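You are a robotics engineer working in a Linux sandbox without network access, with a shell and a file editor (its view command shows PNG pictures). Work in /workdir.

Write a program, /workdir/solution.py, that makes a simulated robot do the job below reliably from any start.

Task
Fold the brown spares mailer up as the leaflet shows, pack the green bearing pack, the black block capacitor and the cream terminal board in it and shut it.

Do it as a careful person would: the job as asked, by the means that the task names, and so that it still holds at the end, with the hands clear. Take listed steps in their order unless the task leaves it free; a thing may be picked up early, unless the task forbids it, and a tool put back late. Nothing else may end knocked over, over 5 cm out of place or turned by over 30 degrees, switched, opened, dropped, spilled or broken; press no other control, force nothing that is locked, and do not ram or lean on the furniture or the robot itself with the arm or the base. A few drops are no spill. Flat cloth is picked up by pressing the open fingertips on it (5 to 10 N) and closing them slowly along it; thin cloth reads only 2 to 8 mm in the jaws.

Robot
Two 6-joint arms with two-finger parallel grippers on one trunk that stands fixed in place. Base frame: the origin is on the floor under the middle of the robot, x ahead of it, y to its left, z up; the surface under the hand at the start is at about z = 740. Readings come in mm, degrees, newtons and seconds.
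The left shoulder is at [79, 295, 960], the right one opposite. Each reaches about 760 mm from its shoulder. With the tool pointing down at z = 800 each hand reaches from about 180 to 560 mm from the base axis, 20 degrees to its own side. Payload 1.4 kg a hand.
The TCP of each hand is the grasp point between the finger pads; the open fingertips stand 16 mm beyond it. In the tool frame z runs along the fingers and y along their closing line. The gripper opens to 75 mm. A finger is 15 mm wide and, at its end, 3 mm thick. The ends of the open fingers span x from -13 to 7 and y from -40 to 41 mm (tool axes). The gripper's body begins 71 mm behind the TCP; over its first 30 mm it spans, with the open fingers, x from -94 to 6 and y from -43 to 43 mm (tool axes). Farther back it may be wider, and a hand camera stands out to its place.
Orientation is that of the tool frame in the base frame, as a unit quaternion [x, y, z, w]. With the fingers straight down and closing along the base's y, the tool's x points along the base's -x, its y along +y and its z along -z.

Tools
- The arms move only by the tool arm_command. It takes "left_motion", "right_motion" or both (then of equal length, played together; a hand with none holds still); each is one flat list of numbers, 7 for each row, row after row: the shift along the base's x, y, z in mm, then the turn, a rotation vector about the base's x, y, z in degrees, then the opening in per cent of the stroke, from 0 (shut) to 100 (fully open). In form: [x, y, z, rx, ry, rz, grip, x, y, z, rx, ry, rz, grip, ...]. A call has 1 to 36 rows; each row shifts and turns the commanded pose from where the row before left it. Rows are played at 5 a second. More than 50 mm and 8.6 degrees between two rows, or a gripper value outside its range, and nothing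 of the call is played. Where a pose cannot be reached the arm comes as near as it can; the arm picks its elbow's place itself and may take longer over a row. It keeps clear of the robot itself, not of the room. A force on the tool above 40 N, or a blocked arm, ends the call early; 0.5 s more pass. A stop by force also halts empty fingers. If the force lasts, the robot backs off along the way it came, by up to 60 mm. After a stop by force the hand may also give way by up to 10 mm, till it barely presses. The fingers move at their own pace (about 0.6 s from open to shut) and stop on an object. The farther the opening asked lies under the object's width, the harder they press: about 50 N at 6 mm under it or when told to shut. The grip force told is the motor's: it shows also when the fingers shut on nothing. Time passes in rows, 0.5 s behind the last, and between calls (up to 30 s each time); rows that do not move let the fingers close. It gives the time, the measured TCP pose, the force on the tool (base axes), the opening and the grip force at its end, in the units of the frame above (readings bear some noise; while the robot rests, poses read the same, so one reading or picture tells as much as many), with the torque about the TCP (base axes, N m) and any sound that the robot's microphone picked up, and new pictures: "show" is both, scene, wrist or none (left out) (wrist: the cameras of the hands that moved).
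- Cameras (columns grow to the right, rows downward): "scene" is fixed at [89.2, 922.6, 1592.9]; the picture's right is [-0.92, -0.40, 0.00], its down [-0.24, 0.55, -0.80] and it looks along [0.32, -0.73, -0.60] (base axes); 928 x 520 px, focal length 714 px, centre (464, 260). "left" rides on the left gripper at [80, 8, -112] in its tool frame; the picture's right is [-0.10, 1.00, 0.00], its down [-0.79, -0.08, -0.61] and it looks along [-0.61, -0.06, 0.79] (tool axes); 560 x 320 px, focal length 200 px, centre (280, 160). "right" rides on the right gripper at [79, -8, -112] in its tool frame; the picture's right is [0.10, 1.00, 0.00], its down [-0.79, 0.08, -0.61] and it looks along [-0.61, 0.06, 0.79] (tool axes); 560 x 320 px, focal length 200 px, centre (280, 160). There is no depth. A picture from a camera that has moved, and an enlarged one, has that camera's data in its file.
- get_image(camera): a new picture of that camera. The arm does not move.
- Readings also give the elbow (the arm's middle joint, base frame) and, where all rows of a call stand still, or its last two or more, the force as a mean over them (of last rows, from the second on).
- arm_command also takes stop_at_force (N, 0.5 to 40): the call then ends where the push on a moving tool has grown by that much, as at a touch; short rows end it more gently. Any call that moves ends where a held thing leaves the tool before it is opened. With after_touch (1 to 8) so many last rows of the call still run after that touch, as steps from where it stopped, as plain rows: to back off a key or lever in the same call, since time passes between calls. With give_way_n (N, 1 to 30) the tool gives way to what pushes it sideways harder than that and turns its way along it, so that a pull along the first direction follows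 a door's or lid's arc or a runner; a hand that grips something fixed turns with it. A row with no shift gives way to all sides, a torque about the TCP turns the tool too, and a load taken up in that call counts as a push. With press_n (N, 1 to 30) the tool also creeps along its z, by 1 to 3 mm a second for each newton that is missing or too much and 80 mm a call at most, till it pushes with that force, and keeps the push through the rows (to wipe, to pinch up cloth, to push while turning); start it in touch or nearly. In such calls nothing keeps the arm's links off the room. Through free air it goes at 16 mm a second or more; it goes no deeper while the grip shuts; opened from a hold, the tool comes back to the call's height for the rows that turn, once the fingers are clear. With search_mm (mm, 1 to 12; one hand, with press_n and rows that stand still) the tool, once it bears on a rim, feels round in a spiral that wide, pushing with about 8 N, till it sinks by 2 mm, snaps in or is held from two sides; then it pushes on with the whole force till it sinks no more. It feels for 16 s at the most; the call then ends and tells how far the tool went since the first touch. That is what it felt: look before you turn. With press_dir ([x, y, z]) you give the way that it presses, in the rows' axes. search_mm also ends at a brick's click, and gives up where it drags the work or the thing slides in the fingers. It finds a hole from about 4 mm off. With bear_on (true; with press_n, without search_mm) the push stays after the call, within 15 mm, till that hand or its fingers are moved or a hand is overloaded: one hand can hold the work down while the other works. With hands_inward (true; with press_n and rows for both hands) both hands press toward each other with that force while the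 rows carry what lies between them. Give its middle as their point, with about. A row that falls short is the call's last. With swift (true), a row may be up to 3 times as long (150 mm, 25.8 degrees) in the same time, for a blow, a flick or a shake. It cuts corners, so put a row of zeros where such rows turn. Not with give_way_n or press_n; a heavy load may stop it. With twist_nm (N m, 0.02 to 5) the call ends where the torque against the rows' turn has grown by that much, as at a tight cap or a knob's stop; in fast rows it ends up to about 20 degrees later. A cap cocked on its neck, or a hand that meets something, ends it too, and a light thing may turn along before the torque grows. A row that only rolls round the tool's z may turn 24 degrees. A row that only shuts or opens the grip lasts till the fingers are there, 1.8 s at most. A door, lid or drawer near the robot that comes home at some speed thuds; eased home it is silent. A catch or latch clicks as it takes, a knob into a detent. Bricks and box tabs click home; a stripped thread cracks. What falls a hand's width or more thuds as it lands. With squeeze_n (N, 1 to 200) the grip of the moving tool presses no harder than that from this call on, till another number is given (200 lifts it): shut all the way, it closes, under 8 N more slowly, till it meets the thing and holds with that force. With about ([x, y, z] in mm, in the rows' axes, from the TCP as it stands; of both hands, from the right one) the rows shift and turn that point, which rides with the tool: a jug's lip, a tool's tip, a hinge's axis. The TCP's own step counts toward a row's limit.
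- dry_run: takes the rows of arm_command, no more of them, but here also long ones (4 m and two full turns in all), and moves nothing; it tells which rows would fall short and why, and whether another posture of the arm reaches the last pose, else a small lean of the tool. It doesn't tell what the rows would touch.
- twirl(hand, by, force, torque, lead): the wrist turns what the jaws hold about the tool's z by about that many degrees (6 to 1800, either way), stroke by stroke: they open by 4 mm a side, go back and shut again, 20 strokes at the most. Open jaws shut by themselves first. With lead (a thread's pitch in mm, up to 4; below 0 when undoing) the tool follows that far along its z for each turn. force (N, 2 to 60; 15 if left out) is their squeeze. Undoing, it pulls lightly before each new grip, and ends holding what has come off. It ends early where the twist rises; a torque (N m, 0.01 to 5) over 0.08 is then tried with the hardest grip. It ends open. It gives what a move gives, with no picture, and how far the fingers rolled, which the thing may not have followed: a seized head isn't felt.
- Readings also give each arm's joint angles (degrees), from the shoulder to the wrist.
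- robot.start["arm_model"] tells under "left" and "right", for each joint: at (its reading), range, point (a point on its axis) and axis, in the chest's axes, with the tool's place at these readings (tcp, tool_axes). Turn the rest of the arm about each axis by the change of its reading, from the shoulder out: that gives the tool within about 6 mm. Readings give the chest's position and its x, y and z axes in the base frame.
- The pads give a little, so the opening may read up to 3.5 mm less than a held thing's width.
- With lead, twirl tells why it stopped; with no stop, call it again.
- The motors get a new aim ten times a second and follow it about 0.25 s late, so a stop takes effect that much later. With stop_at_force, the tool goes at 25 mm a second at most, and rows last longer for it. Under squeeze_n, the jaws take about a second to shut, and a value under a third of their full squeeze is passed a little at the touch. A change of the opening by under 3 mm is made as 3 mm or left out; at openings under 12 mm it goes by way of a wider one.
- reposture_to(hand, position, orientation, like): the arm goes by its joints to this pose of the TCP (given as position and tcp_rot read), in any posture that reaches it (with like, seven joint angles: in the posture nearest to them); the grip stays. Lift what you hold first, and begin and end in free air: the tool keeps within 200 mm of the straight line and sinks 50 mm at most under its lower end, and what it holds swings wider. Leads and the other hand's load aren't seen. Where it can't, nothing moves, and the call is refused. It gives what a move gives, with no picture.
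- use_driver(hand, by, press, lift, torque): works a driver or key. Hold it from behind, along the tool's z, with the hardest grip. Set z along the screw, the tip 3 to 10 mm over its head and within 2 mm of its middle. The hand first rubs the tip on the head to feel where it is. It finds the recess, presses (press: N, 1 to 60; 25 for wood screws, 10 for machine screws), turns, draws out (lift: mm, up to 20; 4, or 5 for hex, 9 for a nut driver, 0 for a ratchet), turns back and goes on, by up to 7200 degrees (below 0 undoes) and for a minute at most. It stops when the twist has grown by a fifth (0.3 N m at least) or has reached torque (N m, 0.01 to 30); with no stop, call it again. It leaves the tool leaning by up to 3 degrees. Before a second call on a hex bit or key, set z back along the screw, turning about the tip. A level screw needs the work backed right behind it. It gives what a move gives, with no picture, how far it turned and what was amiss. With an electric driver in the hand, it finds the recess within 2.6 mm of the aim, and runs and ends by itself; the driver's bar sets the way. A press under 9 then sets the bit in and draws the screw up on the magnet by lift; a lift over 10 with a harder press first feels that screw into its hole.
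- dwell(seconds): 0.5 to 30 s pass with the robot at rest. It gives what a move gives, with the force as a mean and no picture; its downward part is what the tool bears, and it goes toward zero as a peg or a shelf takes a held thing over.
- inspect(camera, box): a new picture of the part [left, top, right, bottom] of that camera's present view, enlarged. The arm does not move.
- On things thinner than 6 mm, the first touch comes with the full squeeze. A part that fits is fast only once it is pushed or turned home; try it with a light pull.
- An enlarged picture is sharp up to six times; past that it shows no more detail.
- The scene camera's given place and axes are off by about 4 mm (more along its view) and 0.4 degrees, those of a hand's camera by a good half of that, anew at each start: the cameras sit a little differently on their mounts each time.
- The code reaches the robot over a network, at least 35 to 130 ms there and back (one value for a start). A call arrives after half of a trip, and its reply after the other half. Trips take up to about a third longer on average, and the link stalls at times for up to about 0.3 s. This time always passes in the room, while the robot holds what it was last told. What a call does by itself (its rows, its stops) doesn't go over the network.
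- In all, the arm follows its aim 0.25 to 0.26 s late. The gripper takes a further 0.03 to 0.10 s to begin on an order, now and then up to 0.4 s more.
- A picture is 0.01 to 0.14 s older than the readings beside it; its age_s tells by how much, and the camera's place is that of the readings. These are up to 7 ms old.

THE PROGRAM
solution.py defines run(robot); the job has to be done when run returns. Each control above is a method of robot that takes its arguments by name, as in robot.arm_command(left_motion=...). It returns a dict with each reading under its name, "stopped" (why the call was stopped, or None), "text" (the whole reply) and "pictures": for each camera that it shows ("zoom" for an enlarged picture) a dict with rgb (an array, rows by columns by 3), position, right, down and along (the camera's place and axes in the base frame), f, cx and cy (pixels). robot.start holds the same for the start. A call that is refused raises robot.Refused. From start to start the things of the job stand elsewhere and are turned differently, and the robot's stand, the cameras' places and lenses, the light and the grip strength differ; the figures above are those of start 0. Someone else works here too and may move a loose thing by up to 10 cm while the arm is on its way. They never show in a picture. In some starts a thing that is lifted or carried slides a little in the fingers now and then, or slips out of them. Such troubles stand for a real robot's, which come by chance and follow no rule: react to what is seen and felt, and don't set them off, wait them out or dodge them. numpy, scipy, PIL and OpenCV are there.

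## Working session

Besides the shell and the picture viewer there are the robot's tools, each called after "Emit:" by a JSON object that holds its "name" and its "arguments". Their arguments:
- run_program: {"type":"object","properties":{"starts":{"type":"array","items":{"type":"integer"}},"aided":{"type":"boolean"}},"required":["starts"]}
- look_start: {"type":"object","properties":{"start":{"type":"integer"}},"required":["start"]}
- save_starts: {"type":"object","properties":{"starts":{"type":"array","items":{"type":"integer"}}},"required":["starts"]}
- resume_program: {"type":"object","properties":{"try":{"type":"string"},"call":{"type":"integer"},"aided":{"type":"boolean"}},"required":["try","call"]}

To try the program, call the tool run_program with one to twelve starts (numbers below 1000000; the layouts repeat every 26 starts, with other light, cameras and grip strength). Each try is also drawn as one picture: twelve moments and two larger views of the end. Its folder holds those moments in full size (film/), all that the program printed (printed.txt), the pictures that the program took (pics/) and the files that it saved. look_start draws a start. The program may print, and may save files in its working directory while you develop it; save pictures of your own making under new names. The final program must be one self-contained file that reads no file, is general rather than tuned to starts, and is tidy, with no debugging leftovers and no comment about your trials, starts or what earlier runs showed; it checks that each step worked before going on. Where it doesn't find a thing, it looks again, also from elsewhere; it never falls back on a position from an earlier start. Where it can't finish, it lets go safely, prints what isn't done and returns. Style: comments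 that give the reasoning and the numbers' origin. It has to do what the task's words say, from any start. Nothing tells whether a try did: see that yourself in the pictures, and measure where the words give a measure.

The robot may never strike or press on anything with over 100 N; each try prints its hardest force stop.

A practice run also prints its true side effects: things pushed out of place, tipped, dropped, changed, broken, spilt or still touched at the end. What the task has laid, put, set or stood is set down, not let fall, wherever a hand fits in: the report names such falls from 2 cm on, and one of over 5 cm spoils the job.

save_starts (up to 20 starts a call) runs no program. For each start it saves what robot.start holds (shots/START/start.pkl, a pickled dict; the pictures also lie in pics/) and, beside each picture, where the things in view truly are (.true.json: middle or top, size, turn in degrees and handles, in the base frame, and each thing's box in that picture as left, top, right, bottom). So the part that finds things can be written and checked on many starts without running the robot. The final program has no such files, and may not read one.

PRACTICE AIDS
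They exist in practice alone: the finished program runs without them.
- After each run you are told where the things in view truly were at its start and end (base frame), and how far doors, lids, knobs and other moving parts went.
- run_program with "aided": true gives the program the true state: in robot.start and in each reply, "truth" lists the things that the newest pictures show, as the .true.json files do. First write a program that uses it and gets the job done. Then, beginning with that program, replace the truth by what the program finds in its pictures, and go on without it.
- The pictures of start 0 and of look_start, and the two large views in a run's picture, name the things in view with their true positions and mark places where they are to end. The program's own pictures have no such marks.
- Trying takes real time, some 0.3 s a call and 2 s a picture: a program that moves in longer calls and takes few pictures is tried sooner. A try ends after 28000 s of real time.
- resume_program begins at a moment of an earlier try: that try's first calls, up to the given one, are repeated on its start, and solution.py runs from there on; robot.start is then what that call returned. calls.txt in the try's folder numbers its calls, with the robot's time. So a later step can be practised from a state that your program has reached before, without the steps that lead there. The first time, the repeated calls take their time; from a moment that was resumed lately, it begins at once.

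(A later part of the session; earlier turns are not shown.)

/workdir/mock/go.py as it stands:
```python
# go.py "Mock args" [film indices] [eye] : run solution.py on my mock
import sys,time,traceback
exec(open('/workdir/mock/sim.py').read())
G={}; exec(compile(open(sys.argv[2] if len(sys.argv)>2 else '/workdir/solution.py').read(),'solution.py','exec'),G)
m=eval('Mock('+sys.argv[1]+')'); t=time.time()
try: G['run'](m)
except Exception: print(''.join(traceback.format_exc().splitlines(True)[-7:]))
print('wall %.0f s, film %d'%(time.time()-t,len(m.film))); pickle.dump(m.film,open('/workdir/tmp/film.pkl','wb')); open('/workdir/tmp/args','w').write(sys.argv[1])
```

View /workdir/tmp/m.png

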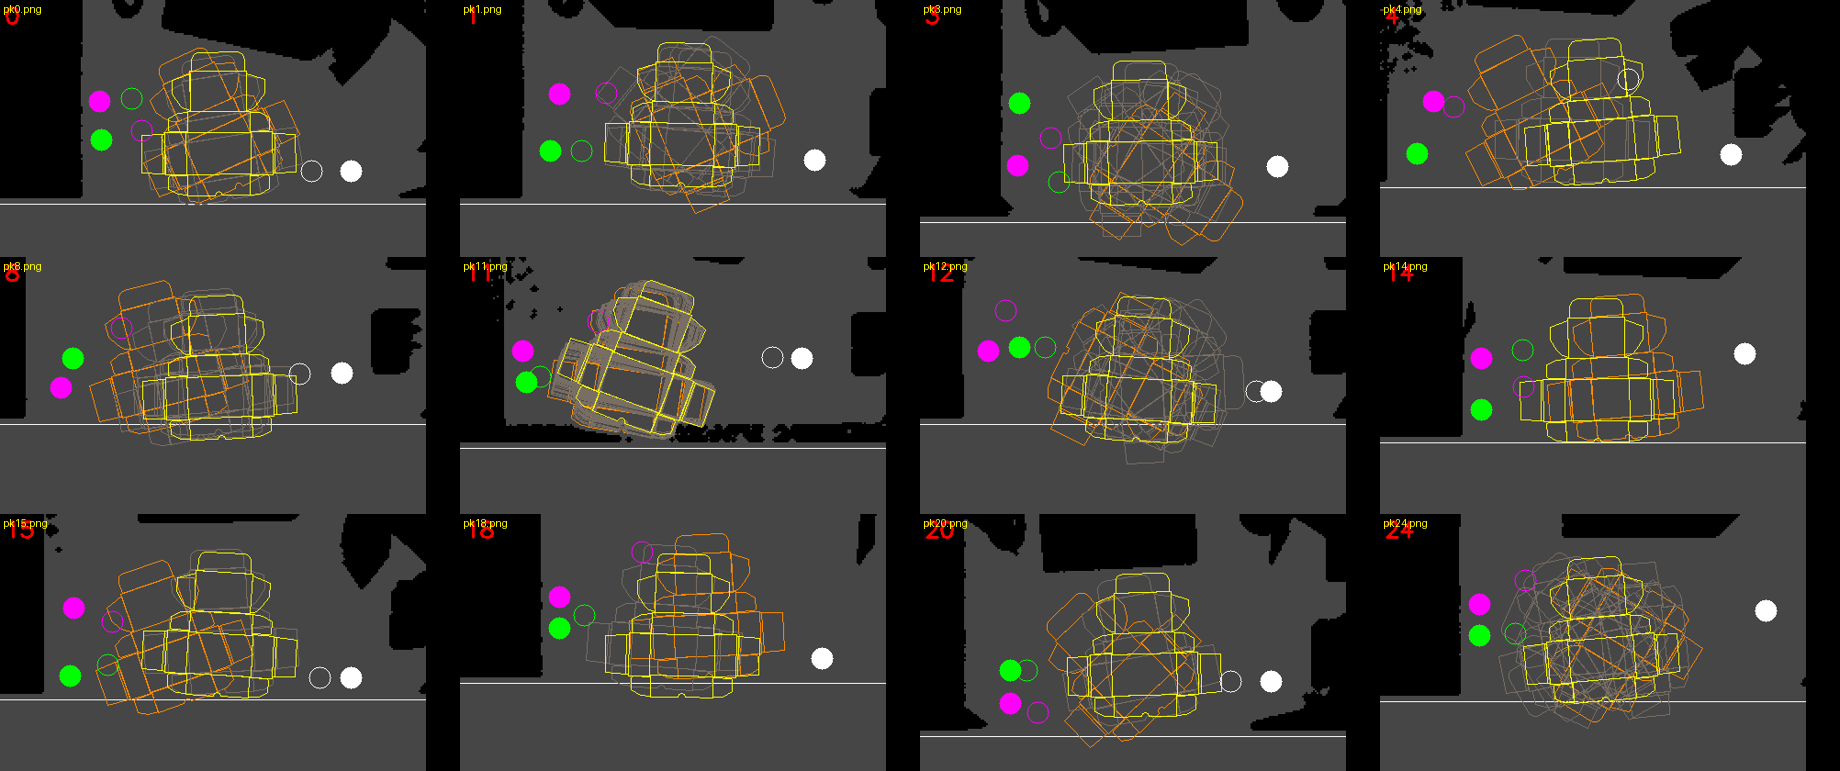

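```bash
cd /workdir; ls; ls src tmp t | head -150; wc -l src/*.py; cat b.sh mk.sh
```

```text
__pycache__
b.sh
exp
m.py
mk.sh
mock
pics
runs
shots
solution.py
src
start0
t
tmp
zm.py
src:
a_base.py
b_arm.py
c_mailer.py
d_sight.py
dev.py
f_watch.py
g_parts.py
h_place.py
m_job.py

t:
a.py
b.py
c.py

tmp:
A_ears
H.pkl
K.pkl
O18.pkl
S.pkl
V.pkl
a1.py
a2.py
a3.py
a4.py
a5.py
a6.py
args
c1.py
c2.py
des.pkl
des0.py
des1.py
des2.py
des3.py
film.pkl
g1.py
g2.py
g3.py
g4.py
geo.py
ghost.py
h0.png
h1.png
h1.py
h2.png
h2.py
h3.py
h4.py
h5.py
h6.py
h7.py
h8.py
h9.py
hull.py
ik.py
ik2.py
k1.py
k2.py
k3.py
lay.py
leaf.png
m.png
m1.png
m2.png
mask.pkl
mock_back.pkl
mock_back.sim
mock_ears.pkl
mock_ears.sim
mock_ears1.pkl
mock_ears1.sim
mock_flaps.pkl
mock_flaps.sim
mock_packed.pkl
mock_packed.sim
mock_placed.pkl
mock_placed.sim
mock_prised.pkl
mock_prised.sim
mock_prop.pkl
mock_prop.sim
mock_s1.pkl
mock_s1.sim
mock_s2.pkl
mock_s2.sim
mock_walls.pkl
mock_walls.sim
mock_wings.pkl
mock_wings.sim
o.txt
o1
o1.txt
o2
o2.txt
ov.py
pk0.png
pk1.png
pk10.png
pk11.png
pk12.png
pk13.png
pk14.png
pk15.png
pk16.png
pk17.png
pk18.png
pk19.png
pk2.png
pk20.png
pk21.png
pk22.png
pk23.png
pk24.png
pk25.png
pk3.png
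pk4.png
pk5.png
pk6.png
pk7.png
pk8.png
pk9.png
pre.py
q.py
r2.py
reach.py
rect.png
rect.py
rect2.py
s1.py
sc0.png
sc18.png
sc9.png
src_052
three.pkl
tm.py
top.py
two.pkl
v1.py
   79 src/a_base.py
  318 src/b_arm.py
  111 src/c_mailer.py
  328 src/d_sight.py
   82 src/dev.py
  174 src/f_watch.py
  199 src/g_parts.py
  120 src/h_place.py
  479 src/m_job.py
 1890 total
#!/bin/bash
# b.sh main.py : build a development solution.py
cd /workdir; cat src/[a-z]_*.py src/dev.py $1 > solution.py
#!/bin/bash
# mk.sh main.py "mock args"
cd /workdir; cat src/[a-z]_*.py src/dev.py $1 > tmp/s1.py; OMP_NUM_THREADS=1 timeout 550 python3 mock/go.py "$2" tmp/s1.py
```

```bash
cd /workdir; cat src/a_base.py src/b_arm.py
```

```text
"""Fold the spares mailer as its leaflet shows, pack the three parts and shut it.

Units are mm, degrees and newtons. The mailer's own frame has its origin on the table under the
middle of the base panel, x to the right, y toward the lid and z up.
"""
import copy
import re

import cv2
import numpy as np
from scipy.optimize import least_squares, lsq_linear
from scipy.spatial.transform import Rotation

X, Y, Z = np.eye(3)
TABLE = 740.0
CARD = 3.0

# Hues as (log red/green, log green/blue), less the table's, which takes out a camera's colour cast,
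# and how far pixels of that hue scatter about it.
BARE = (0.02, 0), (0.22, 0.11)
BROWN = (0.51, 0.17), (0.2, 0.17)
GREEN = (-0.3, 0.3), (0.4, 0.2)
PALE_GREEN = (0, 0.14), (0.22, 0.1)
GREY = (0.32, -0.08), (0.2, 0.11)
CREAM = (0.35, 0.05), (0.16, 0.1)
BRASS = (0.55, 0.65), (0.25, 0.45)


class Stuck(Exception):
    """A step can't be completed."""


def unit(v):
    return np.asarray(v, float) / np.linalg.norm(v)


def cos(angle):
    return np.cos(np.radians(angle))


def sin(angle):
    return np.sin(np.radians(angle))


def wrap(angle, period=360):
    return (angle + period / 2) % period - period / 2


def heading(angle):
    """A way in the table's plane as a complex number, as places in that plane often are here."""
    return np.exp(1j * np.radians(angle))


def turn(axis, angle):
    """Matrix of a turn about a unit axis."""
    x, y, z = axis
    cross = np.array([[0, -z, y], [z, 0, -x], [-y, x, 0]])
    return np.eye(3) + sin(angle) * cross + (1 - cos(angle)) * cross @ cross


def rotvec(matrix):
    return Rotation.from_matrix(matrix).as_rotvec(degrees=True)


def spin(vector):
    return Rotation.from_rotvec(vector, degrees=True).as_matrix()


def attitude(along, camera):
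    """Tool axes with the fingers pointing `along` and the camera's side (the fingers' straight
    edge, tool x) as near to `camera` as that allows."""
    z = unit(along)
    y = unit(np.cross(z, camera))
    return np.column_stack([np.cross(y, z), y, z])


def camera_axes(picture):
    given = np.column_stack([picture["right"], picture["down"], picture["along"]])
    return Rotation.from_matrix(given).as_matrix()

# ------------------------------------------------------------------------------------- the arms

JOINTS = [0, 1, 3, 4, 5, 6]     # the readings list a seventh joint, which is fixed
TIP = np.array([0, 0, 16.0])    # the fingertips' middle, from the TCP
OPEN = 75.0
# Each joint is a spring toward its aim, in N m per radian, and lags by its friction, in degrees
# when it moves down or up its range. Both were identified from aims against readings.
STIFFNESS = np.array([80, 80, 80, 10, 10, 10.0])
FRICTION = np.array([[-0.45, -1.65, -0.75, -1.1, -0.8, -0.8], [0.45, 1.15, 0.85, 0.8, 0.8, 0.8]])
# What the motors' readings don't show, identified with the hand cameras: a link trails its motor by
# the gear's play, and sags by so many degrees for each 100 mm of lever that the hand's weight has.
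PLAY = np.array([0.15, 0.05, 0.04, 0.09, 0.08, 0.07])
SAG = np.array([0, 0.12, 0.13, 0.39, 0.70, 0.27])
HAND_MIDDLE = np.array([-35, 0, -95.0])
# A finger's outline in the tool's axes, from its tip: its back edge (its straight edge is at x = 5),
# its thickness and z. Measured on pictures, like the gripper's body and the camera's cube.
FINGER = [(-8, 2.5, 0), (-33, 7, -31), (-61, 18, -59), (-95, 23, -69), (-95, 23, -80)]
BODY = np.array([(x, y, z) for x in (-97, 4) for y in (-43, 43) for z in (-117, -87)])
CAMERA = np.array([(x, y, z) for x in (70, 96) for y in (-20, 20) for z in (-147, -121)])
WRIST = np.array([(x, y, z) for x in (-75, -15) for y in (-30, 30) for z in range(-260, -116, 24)])
STAND = (180, 880)      # the front and the top of the plate that carries the arms, with 10 mm to spare


def fingers(gap, margin=0):
    return [np.array([(x, side * y, z + margin) for back, thick, z in FINGER for x in (back - margin, 5 + margin)
                      for y in (gap / 2 - margin, gap / 2 + thick + margin)]) for side in (-1, 1)]


class OutOfReach(Stuck):
    pass


class Stopped(Stuck):
    pass


def lowest(axes):
    """How far the lowest corner of the shut fingertips lies below their middle."""
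    return -min(axes[2] @ [x, y, 0] for x in (-8, 5) for y in (-2.5, 2.5))


class Arm:
    """One arm: its kinematics, its calibration and the rows that it has yet to play.

    All poses are those of the fingertips' middle. The joints are soft, so a pose is turned into
    joint angles, the lag of friction and the give under a wanted push are added to these, and the
    pose that this gives is what the robot is told.
    """

    def __init__(self, start, name):
        self.name = name
        self.side = 1 if name == "right" else -1
        model = start["arm_model"][name]
        chest = np.array([0, 0, round(start["chest position"][2], -1)])
        self.at = np.array(model["at"])[JOINTS]
        self.low, self.high = np.array(model["range"])[JOINTS].T + [[1], [-1]]
        self.points = np.array(model["point"])[JOINTS] + chest
        self.axes = np.array([unit(model["axis"][j]) for j in JOINTS])
        self.tcp = np.array(model["tcp"]) + chest
        self.tool = Rotation.from_matrix(np.array(model["tool_axes"]).T).as_matrix()
        self.offset = np.zeros(6)       # true joint angles less their readings
        self.shift = np.zeros(3)        # true place of the arm's foot less the model's
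        self.tilt = np.zeros(2)         # true turn of the foot about x and y
        self.mount = np.zeros(6)        # true place and turn of the camera, in its own axes
        self.friction = FRICTION.copy()
        self.gap, self.heading = OPEN, np.zeros(6)
        self.read(start)
        self.restart()
        (p, axes, _), picture = self.chain(self.told, TIP), start["pictures"][name]
        self.lens = axes.T @ (picture["position"] - p), axes.T @ camera_axes(picture)

    def restart(self):
        """Take the measured posture as the commanded one."""
        self.aim, self.sent, self.wanted = self.told, self.told, self.q
        self.heading = np.zeros(6)
        self.push = np.zeros(6)
        self.rows = []

    def read(self, reply):
        """Joint angles are told to 0.1 degree; the TCP's position (0.1 mm) sharpens them."""
        q = np.array(reply[self.name + "_joint angles"])[JOINTS]
        p, _, jacobian = self.chain(q)
        system = np.vstack([np.eye(6) / 0.04, np.radians(jacobian[:3]) / 0.1])
        miss = np.r_[np.zeros(6), (reply[self.name + "_position"] - p) / 0.1]
        self.told = q + np.linalg.lstsq(system, miss, rcond=None)[0]
        self.q = self.told - PLAY * self.heading
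        self.opening = reply[self.name + "_finger_gap"]

    def chain(self, q, point=np.zeros(3)):
        """Position, axes and Jacobian of a point of the tool in the robot's own model."""
        axes, origin = np.eye(3), np.zeros(3)
        pivots, lines = [], []
        for pivot, axis, angle in zip(self.points, self.axes, q - self.at):
            pivots.append(axes @ pivot + origin)
            lines.append(axes @ axis)
            axes = axes @ turn(axis, angle)
            origin = pivots[-1] - axes @ pivot
        p = axes @ (self.tcp + self.tool @ point) + origin
        lines = np.array(lines)
        return p, axes @ self.tool, np.vstack([np.cross(lines, p - pivots).T, lines.T])

    def true_chain(self, q):
        """The fingertips' position, axes and Jacobian with all the arm's errors allowed for."""
        lever = -self.chain(q, HAND_MIDDLE)[2][2]
        p, axes, jacobian = self.chain(q + self.offset + SAG * lever / 100, TIP)
        foot, tilt = self.points[0], turn(X, self.tilt[0]) @ turn(Y, self.tilt[1])
        return foot + self.shift + tilt @ (p - foot), tilt @ axes, jacobian

    def pose(self, q=None):
        """Where the fingertips truly are in this posture (the present one if none)."""
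        return self.true_chain(self.q if q is None else q)[:2]

    def camera(self, q=None):
        """The true place and axes of this hand's camera."""
        (p, axes), (place, lens) = self.pose(q), self.lens
        return p + axes @ (place + lens @ self.mount[:3]), axes @ lens @ spin(self.mount[3:])

    def hand(self):
        """The fingers and the gripper's body as they stand now, each by its corners."""
        p, axes = self.pose()
        return [p + solid @ axes.T for solid in (*fingers(self.opening, 1.5), BODY, WRIST)]

    def solve(self, p, axes, q=None, spare=2, lax=12):
        """The posture in which the fingertips truly have this pose, or None. Every joint keeps some
        degrees to spare for friction and pushing; to that end the hand may lean by `lax` degrees."""
        if q is None:
            out = p - self.points[0]
            q = np.array([np.degrees(np.arctan2(out[1], out[0])), 30, 90, 45, 90, 0.0])
        low, high, weight = self.low + spare, self.high - spare, np.repeat([1, 25], 3)
        low[2] = 26 + spare     # the elbow is straight at 14 degrees, and can't be steered near there
        for count in range(30):
            here, now, jacobian = self.true_chain(q)
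            miss = np.r_[p - here, np.radians(rotvec(axes @ now.T))]
            system = np.vstack([jacobian * weight[:, None], (1 + count / 2) * np.eye(6)]) * np.pi / 180
            bounds = np.clip([low - q, high - q], [[-25], [-24]], [[24], [25]])
            step = lsq_linear(system, np.r_[weight * miss, np.zeros(6)], bounds, "bvls").x
            if np.abs(step).max() < 0.02:
                break
            q = q + step
        self.worst = max(getattr(self, 'worst', 0), np.degrees(np.linalg.norm(miss[3:])) * (lax > 1))
        return q if np.linalg.norm(miss[:3]) < 1 and np.degrees(np.linalg.norm(miss[3:])) < lax else None

    def reaches(self, p, axes, spare=4):
        """Whether the hand takes just this pose with ease, and is clear of the robot's stand in it."""
        hand = p + np.vstack([BODY, CAMERA, WRIST]) @ axes.T
        if (hand[:, [0, 2]] < STAND).all(1).any():
            return False
        return self.solve(p, axes, spare=spare, lax=0.5) is not None

    def give(self, q, push):
        """How far the aim must lead the joints for a force and moment (N mm) at the fingertips."""
        jacobian = self.chain(q + self.offset, TIP)[2]
        return np.degrees(jacobian.T @ push / 1000 / STIFFNESS)

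    def step(self, q, push):
        """Queue one posture; a joint that moves is led by its friction."""
        change = q - self.wanted
        moves = np.abs(change) > np.where(np.sign(change) == self.heading, 0, 0.15)
        self.heading = np.where(moves, np.sign(change), self.heading)
        self.wanted = np.where(moves, q, self.wanted)
        lag = np.where(self.heading > 0, self.friction[1], self.friction[0]) * (self.heading != 0)
        self.push = push
        self.command(self.wanted + lag + self.give(q, push))

    def split(self, first, last, gap):
        """The rows from one aim to the next, within a row's limits of 50 mm and 8.6 degrees."""
        (p0, axes0, _), (p1, axes1, _) = self.chain(first), self.chain(last)
        size = max(np.linalg.norm(p1 - p0) / 46, np.linalg.norm(rotvec(axes1 @ axes0.T)) / 8)
        return [(between, gap) for between in np.linspace(first, last, int(size) + 2)[1:]]

    def command(self, aim):
        aim = np.clip(aim, self.low, self.high)
        self.rows += self.split(self.aim, aim, self.gap)
        self.aim = aim

    def motion(self, count):
        """The next rows in the robot's form: shifts and turns from the last commanded pose."""
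        flat = []
        for aim, gap in self.wait(count - len(self.rows)).rows[:count]:
            (p0, axes0, _), (p1, axes1, _) = self.chain(self.sent), self.chain(aim)
            flat += [*(p1 - p0), *rotvec(axes1 @ axes0.T), np.clip(gap / OPEN, 0, 1) * 100]
            self.sent = aim
        return [float(v) for v in flat]

    def resume(self):
        """Lead from the measured posture back to the queued rows."""
        self.sent = self.told
        self.rows[:1] = self.split(self.told, *(self.rows or [(self.aim, self.gap)])[0])

    def to(self, p=None, axes=None, gap=None, push=(0, 0, 0), speed=120, by=0):
        """Queue a straight move to a pose (or `by` a shift), ending with that push."""
        p0, axes0 = self.pose(self.wanted)
        p = (p0 if p is None else p) + by
        twist = np.zeros(3) if axes is None else rotvec(axes @ axes0.T)
        push0, push = self.push, np.r_[push, 0, 0, 0][:6]
        self.gap = self.gap if gap is None else gap
        count = 1 + int(max(np.linalg.norm(p - p0) * 5 / speed, np.linalg.norm(twist) / 7,
                            np.linalg.norm((push - push0)[:3]) / 4))
        for part in np.arange(1, count + 1) / count:
            q = self.solve(p0 + (p - p0) * part, spin(twist * part) @ axes0, self.wanted)
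            if q is None:
                raise OutOfReach(f"the {self.name} hand can't reach {np.round(p)}")
            self.step(q, push0 + (push - push0) * part)
        return self

    def swing(self, p, axes, gap=None):
        """Queue a move by the joints, for free air: it never runs into a joint's limit."""
        goal = self.solve(p, axes)
        if goal is None:
            raise OutOfReach(f"the {self.name} hand can't reach {np.round(p)}")
        return self.posture(goal, gap)

    def posture(self, goal, gap=None):
        """Queue a move to these joint angles that doesn't dip on its way."""
        self.gap = self.gap if gap is None else gap
        (p0, axes0), (p, axes) = self.pose(self.wanted), self.pose(np.array(goal))
        count = 1 + int(max(np.linalg.norm(p - p0) / 40, np.linalg.norm(rotvec(axes @ axes0.T)) / 7,
                            np.abs(goal - self.wanted).max() / 9))
        for q, height in zip(np.linspace(self.wanted, goal, count + 1)[1:],
                             np.linspace(p0[2], p[2], count + 1)[1:]):
            here, now = self.pose(q)
            raised = self.solve(np.r_[here[:2], height], now, q) if here[2] < height - 3 else None
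            self.step(q if raised is None else raised, np.zeros(6))
        return self

    def back(self, distance, gap=None):
        """Queue a move back along the fingers."""
        return self.to(by=-distance * self.pose(self.wanted)[1][:, 2], gap=gap)

    def wait(self, rows=1, gap=None):
        self.gap = self.gap if gap is None else gap
        self.rows += [(self.aim, self.gap)] * rows
        return self

    def miss(self):
        return self.pose(self.wanted)[0] - self.pose()[0]

    def learn_friction(self):
        """At the end of a move in free air a joint's lag is its friction."""
        for joint in np.flatnonzero(self.heading):
            way = self.heading[joint]
            lag = way * np.clip(way * (self.aim[joint] - self.q[joint]), 0.1, 2.8)
            self.friction[int(way > 0), joint] += 0.3 * (lag - self.friction[int(way > 0), joint])

    def correct(self):
        """Queue a nudge against what the fingertips miss. The shoulder and elbow stick most, so
        the lighter joints take the larger share; each one that moves is led by its friction."""
        give = self.give(self.wanted, self.push)
        lag = self.aim - self.q - give
        jacobian = np.radians(self.chain(self.q + self.offset, TIP)[2][:3])
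        share = np.array([1, 0.25, 0.5, 1, 1, 0.3])
        shared = jacobian * share
        step = 0.5 * (self.wanted - self.q)
        step += share * np.linalg.solve(shared.T @ shared + 0.05 * np.eye(6),
                                        shared.T @ (self.miss() - jacobian @ step))
        moves = np.abs(step) * np.linalg.norm(jacobian, axis=0) > 0.35
        lead = np.where(step > 0, self.friction[1], self.friction[0])
        loaded = (np.sign(step) == np.sign(lag)) & (np.abs(lag) > 0.8 * np.abs(lead))
        self.heading = np.where(moves, np.sign(step), self.heading)
        self.command(np.where(moves, self.q + step + np.where(loaded, lag, 0.85 * lead) + give,
                              self.aim))


class Rig:
    """Both arms, and the calls that play their queued rows."""

    def __init__(self, robot):
        self.robot = robot
        self.left, self.right = Arm(robot.start, "left"), Arm(robot.start, "right")
        self.arms = (self.left, self.right)
        self.reply = robot.start

    def other(self, arm):
        return self.left if arm is self.right else self.right

    def take(self, reply):
        self.reply = reply
        for arm in self.arms:
            arm.read(reply)
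        return reply

    def meet(self):
        """Let the arm with fewer queued rows wait for the other."""
        count = max(len(arm.rows) for arm in self.arms)
        for arm in self.arms:
            arm.wait(count - len(arm.rows))

    def play(self, **options):
        """Play the queued rows of both arms together, 36 to a call.

        Card that slides between the open jaws counts as a held thing lost. Such a stop drops
        the commanded poses of both arms, so they are taken up again and the rest is played.
        """
        while busy := [arm for arm in self.arms if arm.rows]:
            count = min(36, max(len(arm.rows) for arm in busy))
            motions = {arm.name + "_motion": arm.motion(count) for arm in busy}
            stop = self.take(self.robot.arm_command(**motions, **options))["stopped"]
            if stop and "left the tool" not in stop:
                for arm in self.arms:
                    arm.restart()
                raise Stopped(stop)
            row = re.search(r"row (\d+)", stop or "")
            for arm in self.arms:
                del arm.rows[:int(row[1]) - 1 if row else count]
                if stop:
                    arm.resume()

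    def settle(self, arm, within=1.5, tries=3):
        """Play the rows and bring this hand, which is in free air, to where it is wanted."""
        self.play()
        arm.learn_friction()
        for _ in range(tries):
            if np.linalg.norm(arm.miss()) < within:
                break
            arm.correct()
            self.play()
```

```bash
cd /workdir; cat src/c_mailer.py src/d_sight.py
```

```text
# ----------------------------------------------------------------------------------- the mailer

# The die-cut, measured on pictures of the flat blank. Creases, from the middle of the base:
WALL, EAR, OUTER, TOP, INNER, LID, WING, TUCK = 56.5, 85.0, 88.4, 146.3, 153.1, 114.5, 77.0, 224.0
EAR_END, INNER_END = 137.3, 209.0
CENTROID = 47j      # of its area
SIDES = {1: "right ", -1: "left "}


def die_cut():
    """Each panel, parents first: its parent, a point and the direction of its crease (folding up
    is positive) and its outline, anticlockwise on the flat blank."""
    def both(half):
        return half + [(-x, y) for x, y in reversed(half)]

    panels = {
        "base": (None, (0, 0), (1, 0), both([(OUTER, -WALL), (OUTER, WALL)])),
        "front wall": ("base", (0, -WALL), (-1, 0),
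                       both([(0, -103.8), (7.4, -106.9), (10.5, -114.3), (EAR, -114.3), (EAR, -WALL)])),
        "back wall": ("base", (0, WALL), (1, 0), both([(EAR, WALL), (EAR, LID)])),
        "lid": ("back wall", (0, LID), (1, 0), both([(WING, LID), (WING, TUCK)])),
        "tuck": ("lid", (0, TUCK), (1, 0), both([(72.3, TUCK), (72.3, 254), (70.6, 262.4),
                                                 (65.9, 269.6), (58.7, 274.3), (50.3, 276)])),
    }
    ear = [(EAR, 60), (133.3, 60), (EAR_END, 64), (EAR_END, 96.4), (112.5, 110.4), (EAR, 112.4)]
    right = {
        "front ear": ("front wall", EAR, [(x, -y) for x, y in reversed(ear)]),
        "back ear": ("back wall", EAR, ear),
        "outer wall": ("base", OUTER, [(OUTER, -57.9), (TOP, -57.9), (TOP, 57.9), (OUTER, 57.9)]),
        "wall top": ("outer wall", TOP, [(TOP, -54), (INNER, -54), (INNER, 54), (TOP, 54)]),
        "inner wall": ("wall top", INNER,
                       [(INNER, -54), (INNER_END, -50.8), (INNER_END, 50.8), (INNER, 54)]),
        "lid wing": ("lid", WING, [(WING, 117.3), (85, 118.8), (93, 122.5), (101, 128.5), (109, 138),
                                   (125.8, 163.5), (125.8, 200.5), (WING, 217.5)]),
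    }
    for side, prefix in SIDES.items():
        for name, (parent, crease, outline) in right.items():
            panels[prefix + name] = (prefix + parent if parent in right else parent,
                                     (side * crease, 0), (0, -side),
                                     [(side * x, y) for x, y in outline[::side]])
    return {name: (parent, np.array([*point, 0.0]), np.array([*axis, 0.0]),
                   np.array([(x, y, 0.0) for x, y in outline]))
            for name, (parent, point, axis, outline) in panels.items()}


PANELS = die_cut()


class Frame:
    """The mailer's frame as one hand sees it: x runs out to that hand's side, so one description
    of a move serves both hands."""

    def __init__(self, centre, yaw, side=1):
        self.origin = np.array([*centre, TABLE])
        self.axes = turn(Z, yaw) * [side, 1, 1]

    def at(self, x, y, z):
        return self.origin + self.axes @ [x, y, z]

    def way(self, x, y, z):
        return self.axes @ [x, y, z]

    def aim(self, along, camera):
        return attitude(self.way(*along), self.way(*camera))


class Mailer:
    """Where the mailer lies and how far each crease is folded."""

    def __init__(self, centre, yaw):
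        self.centre, self.yaw = np.array(centre, float), yaw
        self.angles = dict.fromkeys(PANELS, 0.0)

    def frame(self, arm):
        return Frame(self.centre, self.yaw, arm.side)

    def placed(self):
        """Axes and origins that carry each panel from the flat die-cut to where it is."""
        poses = {None: (turn(Z, self.yaw), np.array([*self.centre, TABLE + CARD / 2]))}
        for name, (parent, point, axis, _) in PANELS.items():
            axes, origin = poses[parent]
            folded = axes @ turn(axis, self.angles[name])
            poses[name] = folded, origin + (axes - folded) @ point
        return [np.array(column) for column in zip(*list(poses.values())[1:])]


def corners(size, x=0, y=0, z=0):
    """Those of a cuboid of this size, with the middle of its underside at x, y, z."""
    return np.array([(i, j, k) for i in (-0.5, 0.5) for j in (-0.5, 0.5) for k in (0, 1)]) * size + [x, y, z]


class Part:
    """A thing to pack: its length, width and height, the cuboids that it is made of, its hues and
    where it lies."""

    def __init__(self, name, size, solids, hues, gaps, bleed):
        self.name, self.size, self.solids = name, np.array(size, float), solids
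        self.hues = hues
        self.gaps = gaps        # the width of the marks on it that have other hues
        self.bleed = bleed      # pixels by which its hues spread beyond its outline
        self.centre, self.yaw, self.floor = None, 0.0, TABLE


def the_parts():
    """Sizes and hues were measured on pictures. Two lugs stand out of the capacitor's side, and the
    board's brass studs, too thin to count, stand 7 mm over its slab."""
    lugs = [corners((5, 9, 2), x, 16.5, 12) for x in (-14, 14)]
    return [Part("green bearing pack", (50, 50, 18), [corners((50, 50, 18))], [GREEN, PALE_GREEN], 26, 1.6),
            Part("black block capacitor", (47, 42, 21), [corners((47, 33, 21), y=-4.5), *lugs], [GREY], 0, 0.2),
            Part("cream terminal board", (56, 36, 23), [corners((56, 36, 16))], [CREAM, BRASS], 30, 1.2)]

# --------------------------------------------------------------------------------------- seeing

EDGE_BIAS = 0.35    # pixels by which bright card seems to stand out over the dark table


class View:
    """A picture, and the place and axes (right, down, along) of the camera that took it.

    `slack` is how far off these may be, in mm and degrees, and `cast` the table's hue in this
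    camera. The `hidden` solids, each given by its corners, are blacked out.
    """

    def __init__(self, picture, position, axes, slack, cast=None, hidden=()):
        self.position, self.axes, self.slack = np.array(position, float), axes, slack
        self.f, self.middle = picture["f"], np.array([picture["cx"], picture["cy"]])
        rgb = cv2.GaussianBlur(picture["rgb"].astype(np.float32), (0, 0), 0.7) + 4
        self.size = np.array(rgb.shape[1::-1])
        self.shown = np.ones(rgb.shape[:2], np.float32)
        for solid in hidden:
            if self.local(solid)[:, 2].min() > 10:
                cv2.fillConvexPoly(self.shown, cv2.convexHull(np.int32(self.project(solid))), 0)
        self.light = rgb.mean(2) * self.shown
        self.tint = rgb @ np.float32([1.25, -0.5, -0.5])
        hue = -np.diff(np.log(cv2.GaussianBlur(rgb, (0, 0), 1)), axis=2)
        if cast is None:        # the greenest of what lies before the robot is the table
            pixels = self.project(table_grid(10, (350, 620), (-370, 370)))
            hues = self.read(hue, pixels)[self.read(self.shown, pixels) > 0.9]
            cast = np.median(hues[hues[:, 0] < np.percentile(hues[:, 0], 10) + 0.12], axis=0)
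        self.cast, self.hue = cast, hue - cast
        self.card, self.table = self.like(*BROWN), self.like(*BARE)

    def like(self, hue, spread):
        """From 1 for pixels of that hue to 0 for those farther from it than the spread."""
        distance = np.linalg.norm((self.hue - np.float32(hue)) / np.float32(spread), axis=2)
        return np.clip(3 - 3 * distance, 0, 1) * self.shown

    def local(self, points):
        return (points - self.position) @ self.axes

    def project(self, points):
        local = self.local(points)
        return self.middle + self.f * local[..., :2] / np.maximum(local[..., 2:], 1)

    def rays(self, pixels):
        flat = (pixels - self.middle) / self.f
        return flat @ self.axes[:, :2].T + self.axes[:, 2]

    def read(self, image, pixels):
        """The image's values between its pixels, and 0 outside it."""
        places = np.float32(pixels - 0.5).reshape(len(pixels), -1, 2)
        values = cv2.remap(image, places, None, cv2.INTER_LINEAR)
        return values.reshape(pixels.shape[:-1] + image.shape[2:])


def table_grid(step, xs=(100, 800), ys=(-560, 600), z=TABLE):
    """Points on a level plane: rows go with x and columns with y."""
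    x, y = np.meshgrid(np.arange(*xs, step), np.arange(*ys, step), indexing="ij")
    return np.dstack([x, y, np.full(x.shape, z)])


NAMES = list(PANELS)
PIVOTS, CREASES = (np.array([panel[i] for panel in PANELS.values()]) for i in (1, 2))


def lineage(name):
    return [name] + lineage(PANELS[name][0]) if name else []


def die_cut_samples():
    """A map of the flat die-cut, a pixel to the mm, that holds each panel's number plus one, and
    points every 6 mm round each panel with their outline's direction and their panel's number."""
    sheet, points = np.zeros((600, 600), np.uint8), []
    for number, (*_, outline) in enumerate(PANELS.values()):
        cv2.fillPoly(sheet, [np.int32(np.round(16 * (outline[:, :2] + 299.5)))], number + 1, shift=4)
        for a, b in zip(outline, np.roll(outline, -1, 0)):
            count = int(np.linalg.norm(b - a) / 6)
            points += [(*(a + (b - a) * (i + 0.5) / count), *unit(b - a), number) for i in range(count)]
    points = np.array(points)
    tabs = (np.abs(points[:, 0]) == INNER_END) & (np.abs(np.abs(points[:, 1]) - 30) < 13)
    return sheet, points[~tabs, :3], points[~tabs, 3:6], points[~tabs, 6].astype(int)


SHEET, RIM_POINTS, RIM_WAYS, RIM_PANELS = die_cut_samples()
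MOVED_BY = np.array([[crease in lineage(name) for crease in NAMES] for name in NAMES])


def depths(axes, origins, view, pixels):
    """For each panel and pixel, the depth at which the pixel's ray meets it, or infinity."""
    eye = np.einsum("pij,pi->pj", axes, view.position - origins)[:, None]
    rays = view.rays(pixels) @ axes
    depth = -eye[..., 2] / np.where(rays[..., 2] == 0, 1e-9, rays[..., 2])
    cell = np.clip(eye[..., :2] + depth[..., None] * rays[..., :2] + 300, 0, 599).astype(int)
    met = SHEET[cell[..., 1], cell[..., 0]] == np.arange(1, len(NAMES) + 1)[:, None]
    return np.where(met & (depth > 0), depth, np.inf)


class Edges:
    """The edges of the mailer that a view should show. Cut edges of the card are dark, so what
    shows is the outline of the face that is turned to the camera."""

    def __init__(self, box, view):
        axes, origins = box.placed()
        facing = np.sign(((view.position - origins) * axes[:, :, 2]).sum(1))
        normals = axes[:, :, 2] * facing[:, None]
        own = RIM_PANELS
        points = np.einsum("pij,pj->pi", axes[own], RIM_POINTS) + origins[own] + normals[own] * CARD / 2
        pixels, depth = view.project(points), view.local(points)[:, 2]
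        way = view.project(points + np.einsum("pij,pj->pi", axes[own], RIM_WAYS)) - pixels
        length = np.linalg.norm(way, axis=1) + 1e-9
        outward = way[:, ::-1] * [-1, 1] * (facing[own] / length)[:, None]
        scale = view.f / np.maximum(depth, 1)
        before = depths(axes, origins, view, pixels - outward * scale[:, None])
        beyond = depths(axes, origins, view, pixels + outward * 4 * scale[:, None])
        before[own, np.arange(len(own))] = np.inf
        free = np.isinf(beyond.min(0))
        behind = beyond.argmin(0)
        flush = (~free & ((normals[behind] * normals[own]).sum(1) > cos(25))
                 & (((points - origins[behind]) * normals[behind]).sum(1) < 4))
        shown = ((before.min(0) > depth) & ~flush & (depth > 40) & (length > 0.3 * scale)
                 & (np.abs(pixels - view.size / 2) < view.size / 2 - 4).all(1))
        self.view, self.panels, self.points = view, own[shown], points[shown]
        self.pixels, self.outward, self.free = pixels[shown], outward[shown], free[shown]
        self.scale = scale[shown]

    def evidence(self, reach):
        """Offsets across each edge, in pixels, and how much the picture there looks like it, from
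        0 to 1. Against the table the tint drops by a quarter of the brightness or more; against
        other card only the shade changes."""
        step = max(0.5, reach / 12)
        lag = int(np.ceil(1.2 / step))
        offsets = np.arange(-int(reach / step) - 2 * lag, int(reach / step) + 2 * lag + 1) * step
        pixels = self.pixels[:, None] + self.outward[:, None] * offsets[:, None]
        tint, light, card = (self.view.read(image, pixels)
                             for image in (self.view.tint, self.view.light, self.view.card))
        inner, outer = slice(lag, -3 * lag), slice(3 * lag, -lag)
        level = np.maximum(light[:, inner], light[:, outer]) + 8
        strength = (tint[:, inner] - tint[:, outer]) / level * (light[:, outer] > 1)
        shade = np.abs(light[:, inner] - light[:, outer]) / level * card[:, 4 * lag:]
        strength = np.where(self.free[:, None], strength, np.maximum(strength, 1.2 * shade))
        return offsets[2 * lag:-2 * lag], np.clip(strength, 0, 1) * card[:, :-4 * lag] ** 0.3

    def matches(self, reach):
        """The offset at which each edge shows, and whether it does."""
        offsets, strength = self.evidence(reach)
        best = np.argmax(strength * np.exp(-0.5 * (offsets / reach) ** 2), axis=1)
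        best, each = np.clip(best, 1, len(offsets) - 2), np.arange(len(strength))
        a, b, c = (strength[each, best + i] for i in (-1, 0, 1))
        peak = np.clip(0.5 * (a - c) / np.minimum(a - 2 * b + c, -1e-6), -1, 1)
        return offsets[best] + peak * (offsets[1] - offsets[0]), b > 0.08


def fit(box, views, place, creases, reaches=(12, 8, 6, 4, 3, 2, 2)):
    """Move the model and the cameras till the model's edges lie on those in the pictures.

    `place` (mm, degrees) and `creases` (degrees, by name) say how far each may be expected to
    move. Edges are sought within the `reaches`, in mm. The result is the share
    of each view's edges that were found, and the covariance of all that was fitted.
    """
    slack = np.r_[place[0], place[0], place[1], [creases.get(name, 1e-3) for name in NAMES],
                  np.ravel([[*np.repeat(view.slack, 3), 0.3] for view in views])]
    moved, first = np.zeros(len(slack)), 3 + len(NAMES)
    for reach in reaches:
        axes, origins = box.placed()
        pivots = np.einsum("pij,pj->pi", axes, PIVOTS) + origins
        lines = np.einsum("pij,pj->pi", axes, CREASES)
        rows, misses, widths, shares = [], [], [], []
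        for number, view in enumerate(views):
            edges = Edges(box, view)
            if not len(edges.points):
                shares.append(0)
                continue
            pixels = max(1.5, reach * np.median(edges.scale))
            offset, found = edges.matches(pixels)
            local = view.local(edges.points)
            slope = np.c_[edges.outward, -(edges.outward * local[:, :2]).sum(1) / local[:, 2]]
            world = slope @ view.axes.T
            row = np.zeros((len(local), len(slack)))
            row[:, :2] = world[:, :2]
            row[:, 2] = np.radians(np.cross(edges.points - origins[0], world)[:, 2])
            row[:, 3:first] = MOVED_BY[edges.panels] * np.radians(
                (np.cross(lines, edges.points[:, None] - pivots) * world[:, None]).sum(2))
            row[:, first + 7 * number:][:, :7] = np.c_[-slope, np.radians(np.cross(slope, local)),
                                                       edges.free / edges.scale]
            rows.append(row[found])
            bias = EDGE_BIAS + moved[first + 7 * number + 6]
            misses.append(((offset - edges.free * bias) / edges.scale)[found])
            widths.append((0.4 * pixels / edges.scale)[found])
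            shares.append((found & (np.abs(offset) < 0.6 * pixels))[edges.free].sum())
        if not rows:
            return shares, np.diag(slack ** 2)
        rows, misses, widths = np.vstack(rows), np.concatenate(misses), np.concatenate(widths)
        step = np.zeros(len(slack))
        for _ in range(4):
            # Neighbouring points err alike, so each counts as if twice as uncertain.
            weights = 1 / (2 * widths) ** 2 / (1 + ((misses - rows @ step) / widths) ** 2) ** 2
            normal = (rows.T * weights) @ rows + np.diag(slack ** -2.0)
            step = np.linalg.solve(normal, (rows.T * weights) @ misses - moved / slack ** 2)
        moved += step
        box.centre, box.yaw = box.centre + step[:2], box.yaw + step[2]
        box.angles = {name: box.angles[name] + change for name, change in zip(NAMES, step[3:])}
        for view, change in zip(views, step[first:].reshape(-1, 7)):
            view.position = view.position + view.axes @ change[:3]
            view.axes = view.axes @ spin(change[3:6])
    return shares, np.linalg.inv(normal)


def flat_candidates(views, count=3):
    """The likeliest places of the flat blank: card where it would lie, table all round it."""
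    step = 6
    grid = table_grid(step, (-50, 950), (-620, 620), TABLE + CARD)
    evidence = sum(view.read(view.card - view.table, view.project(grid)) for view in views)
    inside = cv2.resize(np.float32(SHEET > 0), None, fx=1 / step, fy=1 / step, interpolation=cv2.INTER_AREA)
    template = 2 * inside - cv2.dilate(inside, np.ones((7, 7)))
    middle, found = (len(inside) - 1) / 2, []
    for yaw in range(0, 360, 4):
        turned = cv2.warpAffine(template, cv2.getRotationMatrix2D((middle, middle), -yaw, 1), template.shape)
        _, score, _, (column, row) = cv2.minMaxLoc(cv2.matchTemplate(evidence, turned.T.copy(), cv2.TM_CCORR))
        found.append((score, yaw, grid[row, column, :2] + middle * step))
    best = []
    for _, yaw, centre in sorted(found, key=lambda candidate: -candidate[0]):
        if all(abs(wrap(yaw - box.yaw)) > 20 for box in best):
            best.append(Mailer(centre, wrap(yaw)))
    return best[:count]


def part_evidence(part, view, grid, step):
    """On a level grid: 1 where the view shows the part's hues, with the gaps that print and brass
    leave in them closed up, and -1 where it shows card or table."""
    pixels = view.project(grid)
    own = view.read(np.max([view.like(*hue) for hue in part.hues], axis=0), pixels)
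    own = cv2.morphologyEx(own, cv2.MORPH_CLOSE, disc(part.gaps / step / 2))
    return own - view.read(np.maximum(view.card, view.table), pixels) * (1 - own)


def disc(radius):
    return cv2.getStructuringElement(cv2.MORPH_ELLIPSE, (2 * round(radius) + 1,) * 2)


def contrast(inside, margin):
    """A template that gives the mean inside a shape less the mean in a margin round it."""
    ring = cv2.dilate(inside, disc(margin)) - inside
    return inside / inside.sum() - ring / ring.sum()


def part_candidates(part, views, count=3):
    """The likeliest places of a part: blobs of its hue and size, as many views agree."""
    step = 4
    grid = table_grid(step, z=TABLE + 12)
    radius = step * np.hypot(*np.mgrid[-13:14, -13:14])
    inside, ring = np.float32(radius < 18), np.float32((radius > 40) & (radius < 52))
    votes = 0
    for view in views:
        evidence = part_evidence(part, view, grid, step)
        votes += (np.maximum(cv2.filter2D(evidence, -1, inside / inside.sum()), 0)
                  * np.maximum(cv2.filter2D(-evidence, -1, ring / ring.sum()), 0) ** 2)
    found = []
    for _ in range(count):
        column, row = cv2.minMaxLoc(votes)[3]
        found.append(grid[row, column, :2])
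        cv2.circle(votes, (column, row), 12, 0, -1)
    return found


def match_part(part, views, guess, floor, reach=20):
    """Lay the part's outline, as each camera would see it, on the pictures near a guess. Gives the
    score (2 for a perfect match, 0 for none), the centre and the yaw. Of many views the four
    nearest that show the part's hues there are used; the better half of them makes the score."""
    half, level = 64, floor + 10
    guess, yaws, scores = np.round(guess), np.arange(0, 360, 3), []
    grid = table_grid(1, *(guess[:, None] + [-half - reach, half + reach + 1]), level)
    for view in sorted(views, key=lambda view: np.linalg.norm(view.position - [*guess, level])):
        evidence = part_evidence(part, view, grid, 1)
        if len(scores) == 4 or np.mean(evidence[half:-half, half:-half] > 0.5) < 0.2:
            continue
        blur = disc(part.bleed * np.linalg.norm(view.position - [*guess, level]) / view.f)
        scores.append([])
        for yaw in yaws:
            inside = np.zeros((2 * half + 1,) * 2, np.float32)
            for solid in part.solids:
                rays = solid @ turn(Z, yaw).T + [*guess, floor] - view.position
                flat = (view.position + rays * (level - view.position[2]) / rays[:, 2:])[:, :2] - guess
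                cv2.fillConvexPoly(inside, cv2.convexHull(np.int32(16 * (flat[:, ::-1] + half))), 1, shift=4)
            scores[-1].append(cv2.matchTemplate(evidence, contrast(cv2.dilate(inside, blur), 6), cv2.TM_CCORR))
    if not scores:
        return 0, guess, 0
    total = (np.maximum(scores, 0) ** 2).sum(0)
    best = np.unravel_index(total.argmax(), total.shape)
    each = np.sort([score[best[0]][best[1:]] for score in scores])
    return each[len(each) // 2:].mean(), guess + best[1:] - reach, yaws[best[0]]


class Table:
    """The table's front edge, and how much room each place has to the things that stay on it."""
    STEP = 5

    def __init__(self, views, box, parts):
        self.grid = table_grid(self.STEP)
        self.places = self.grid[..., 0] + 1j * self.grid[..., 1]
        votes = 0
        for view in views:
            rays = view.position - self.grid
            steep = rays[..., 2] > 0.45 * np.linalg.norm(rays, axis=2)      # flat rays land far off
            votes += steep & (view.read(view.table, view.project(self.grid)) > 0.7)
        bare = votes >= 2
        columns = bare.any(0) & (np.abs(self.places[0].imag) < 420)
        self.edge = np.percentile(self.places[bare.argmax(0), 0].real[columns], 25)
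        free = bare | (self.places.real < self.edge + 15) | (self.distance(self.under(box)) < 15)
        for part in parts:
            free |= np.abs(self.places - complex(*part.centre)) < 55
        free = cv2.morphologyEx(np.uint8(free), cv2.MORPH_CLOSE, disc(1))
        self.room = self.distance(free == 0)

    def distance(self, taken):
        return self.STEP * cv2.distanceTransform(np.uint8(~taken), cv2.DIST_L2, 5)

    def under(self, box):
        """The places that the flat blank covers."""
        return on_sheet((self.places - complex(*box.centre)) / heading(box.yaw))

    def at(self, values, places):
        cells = (places - self.places[0, 0]) / self.STEP
        return values[np.clip(np.round(cells.real), 0, values.shape[0] - 1).astype(int),
                      np.clip(np.round(cells.imag), 0, values.shape[1] - 1).astype(int)]


def on_sheet(places):
    return SHEET[tuple(np.clip(part + 300, 0, 599).astype(int) for part in (places.imag, places.real))] > 0
```

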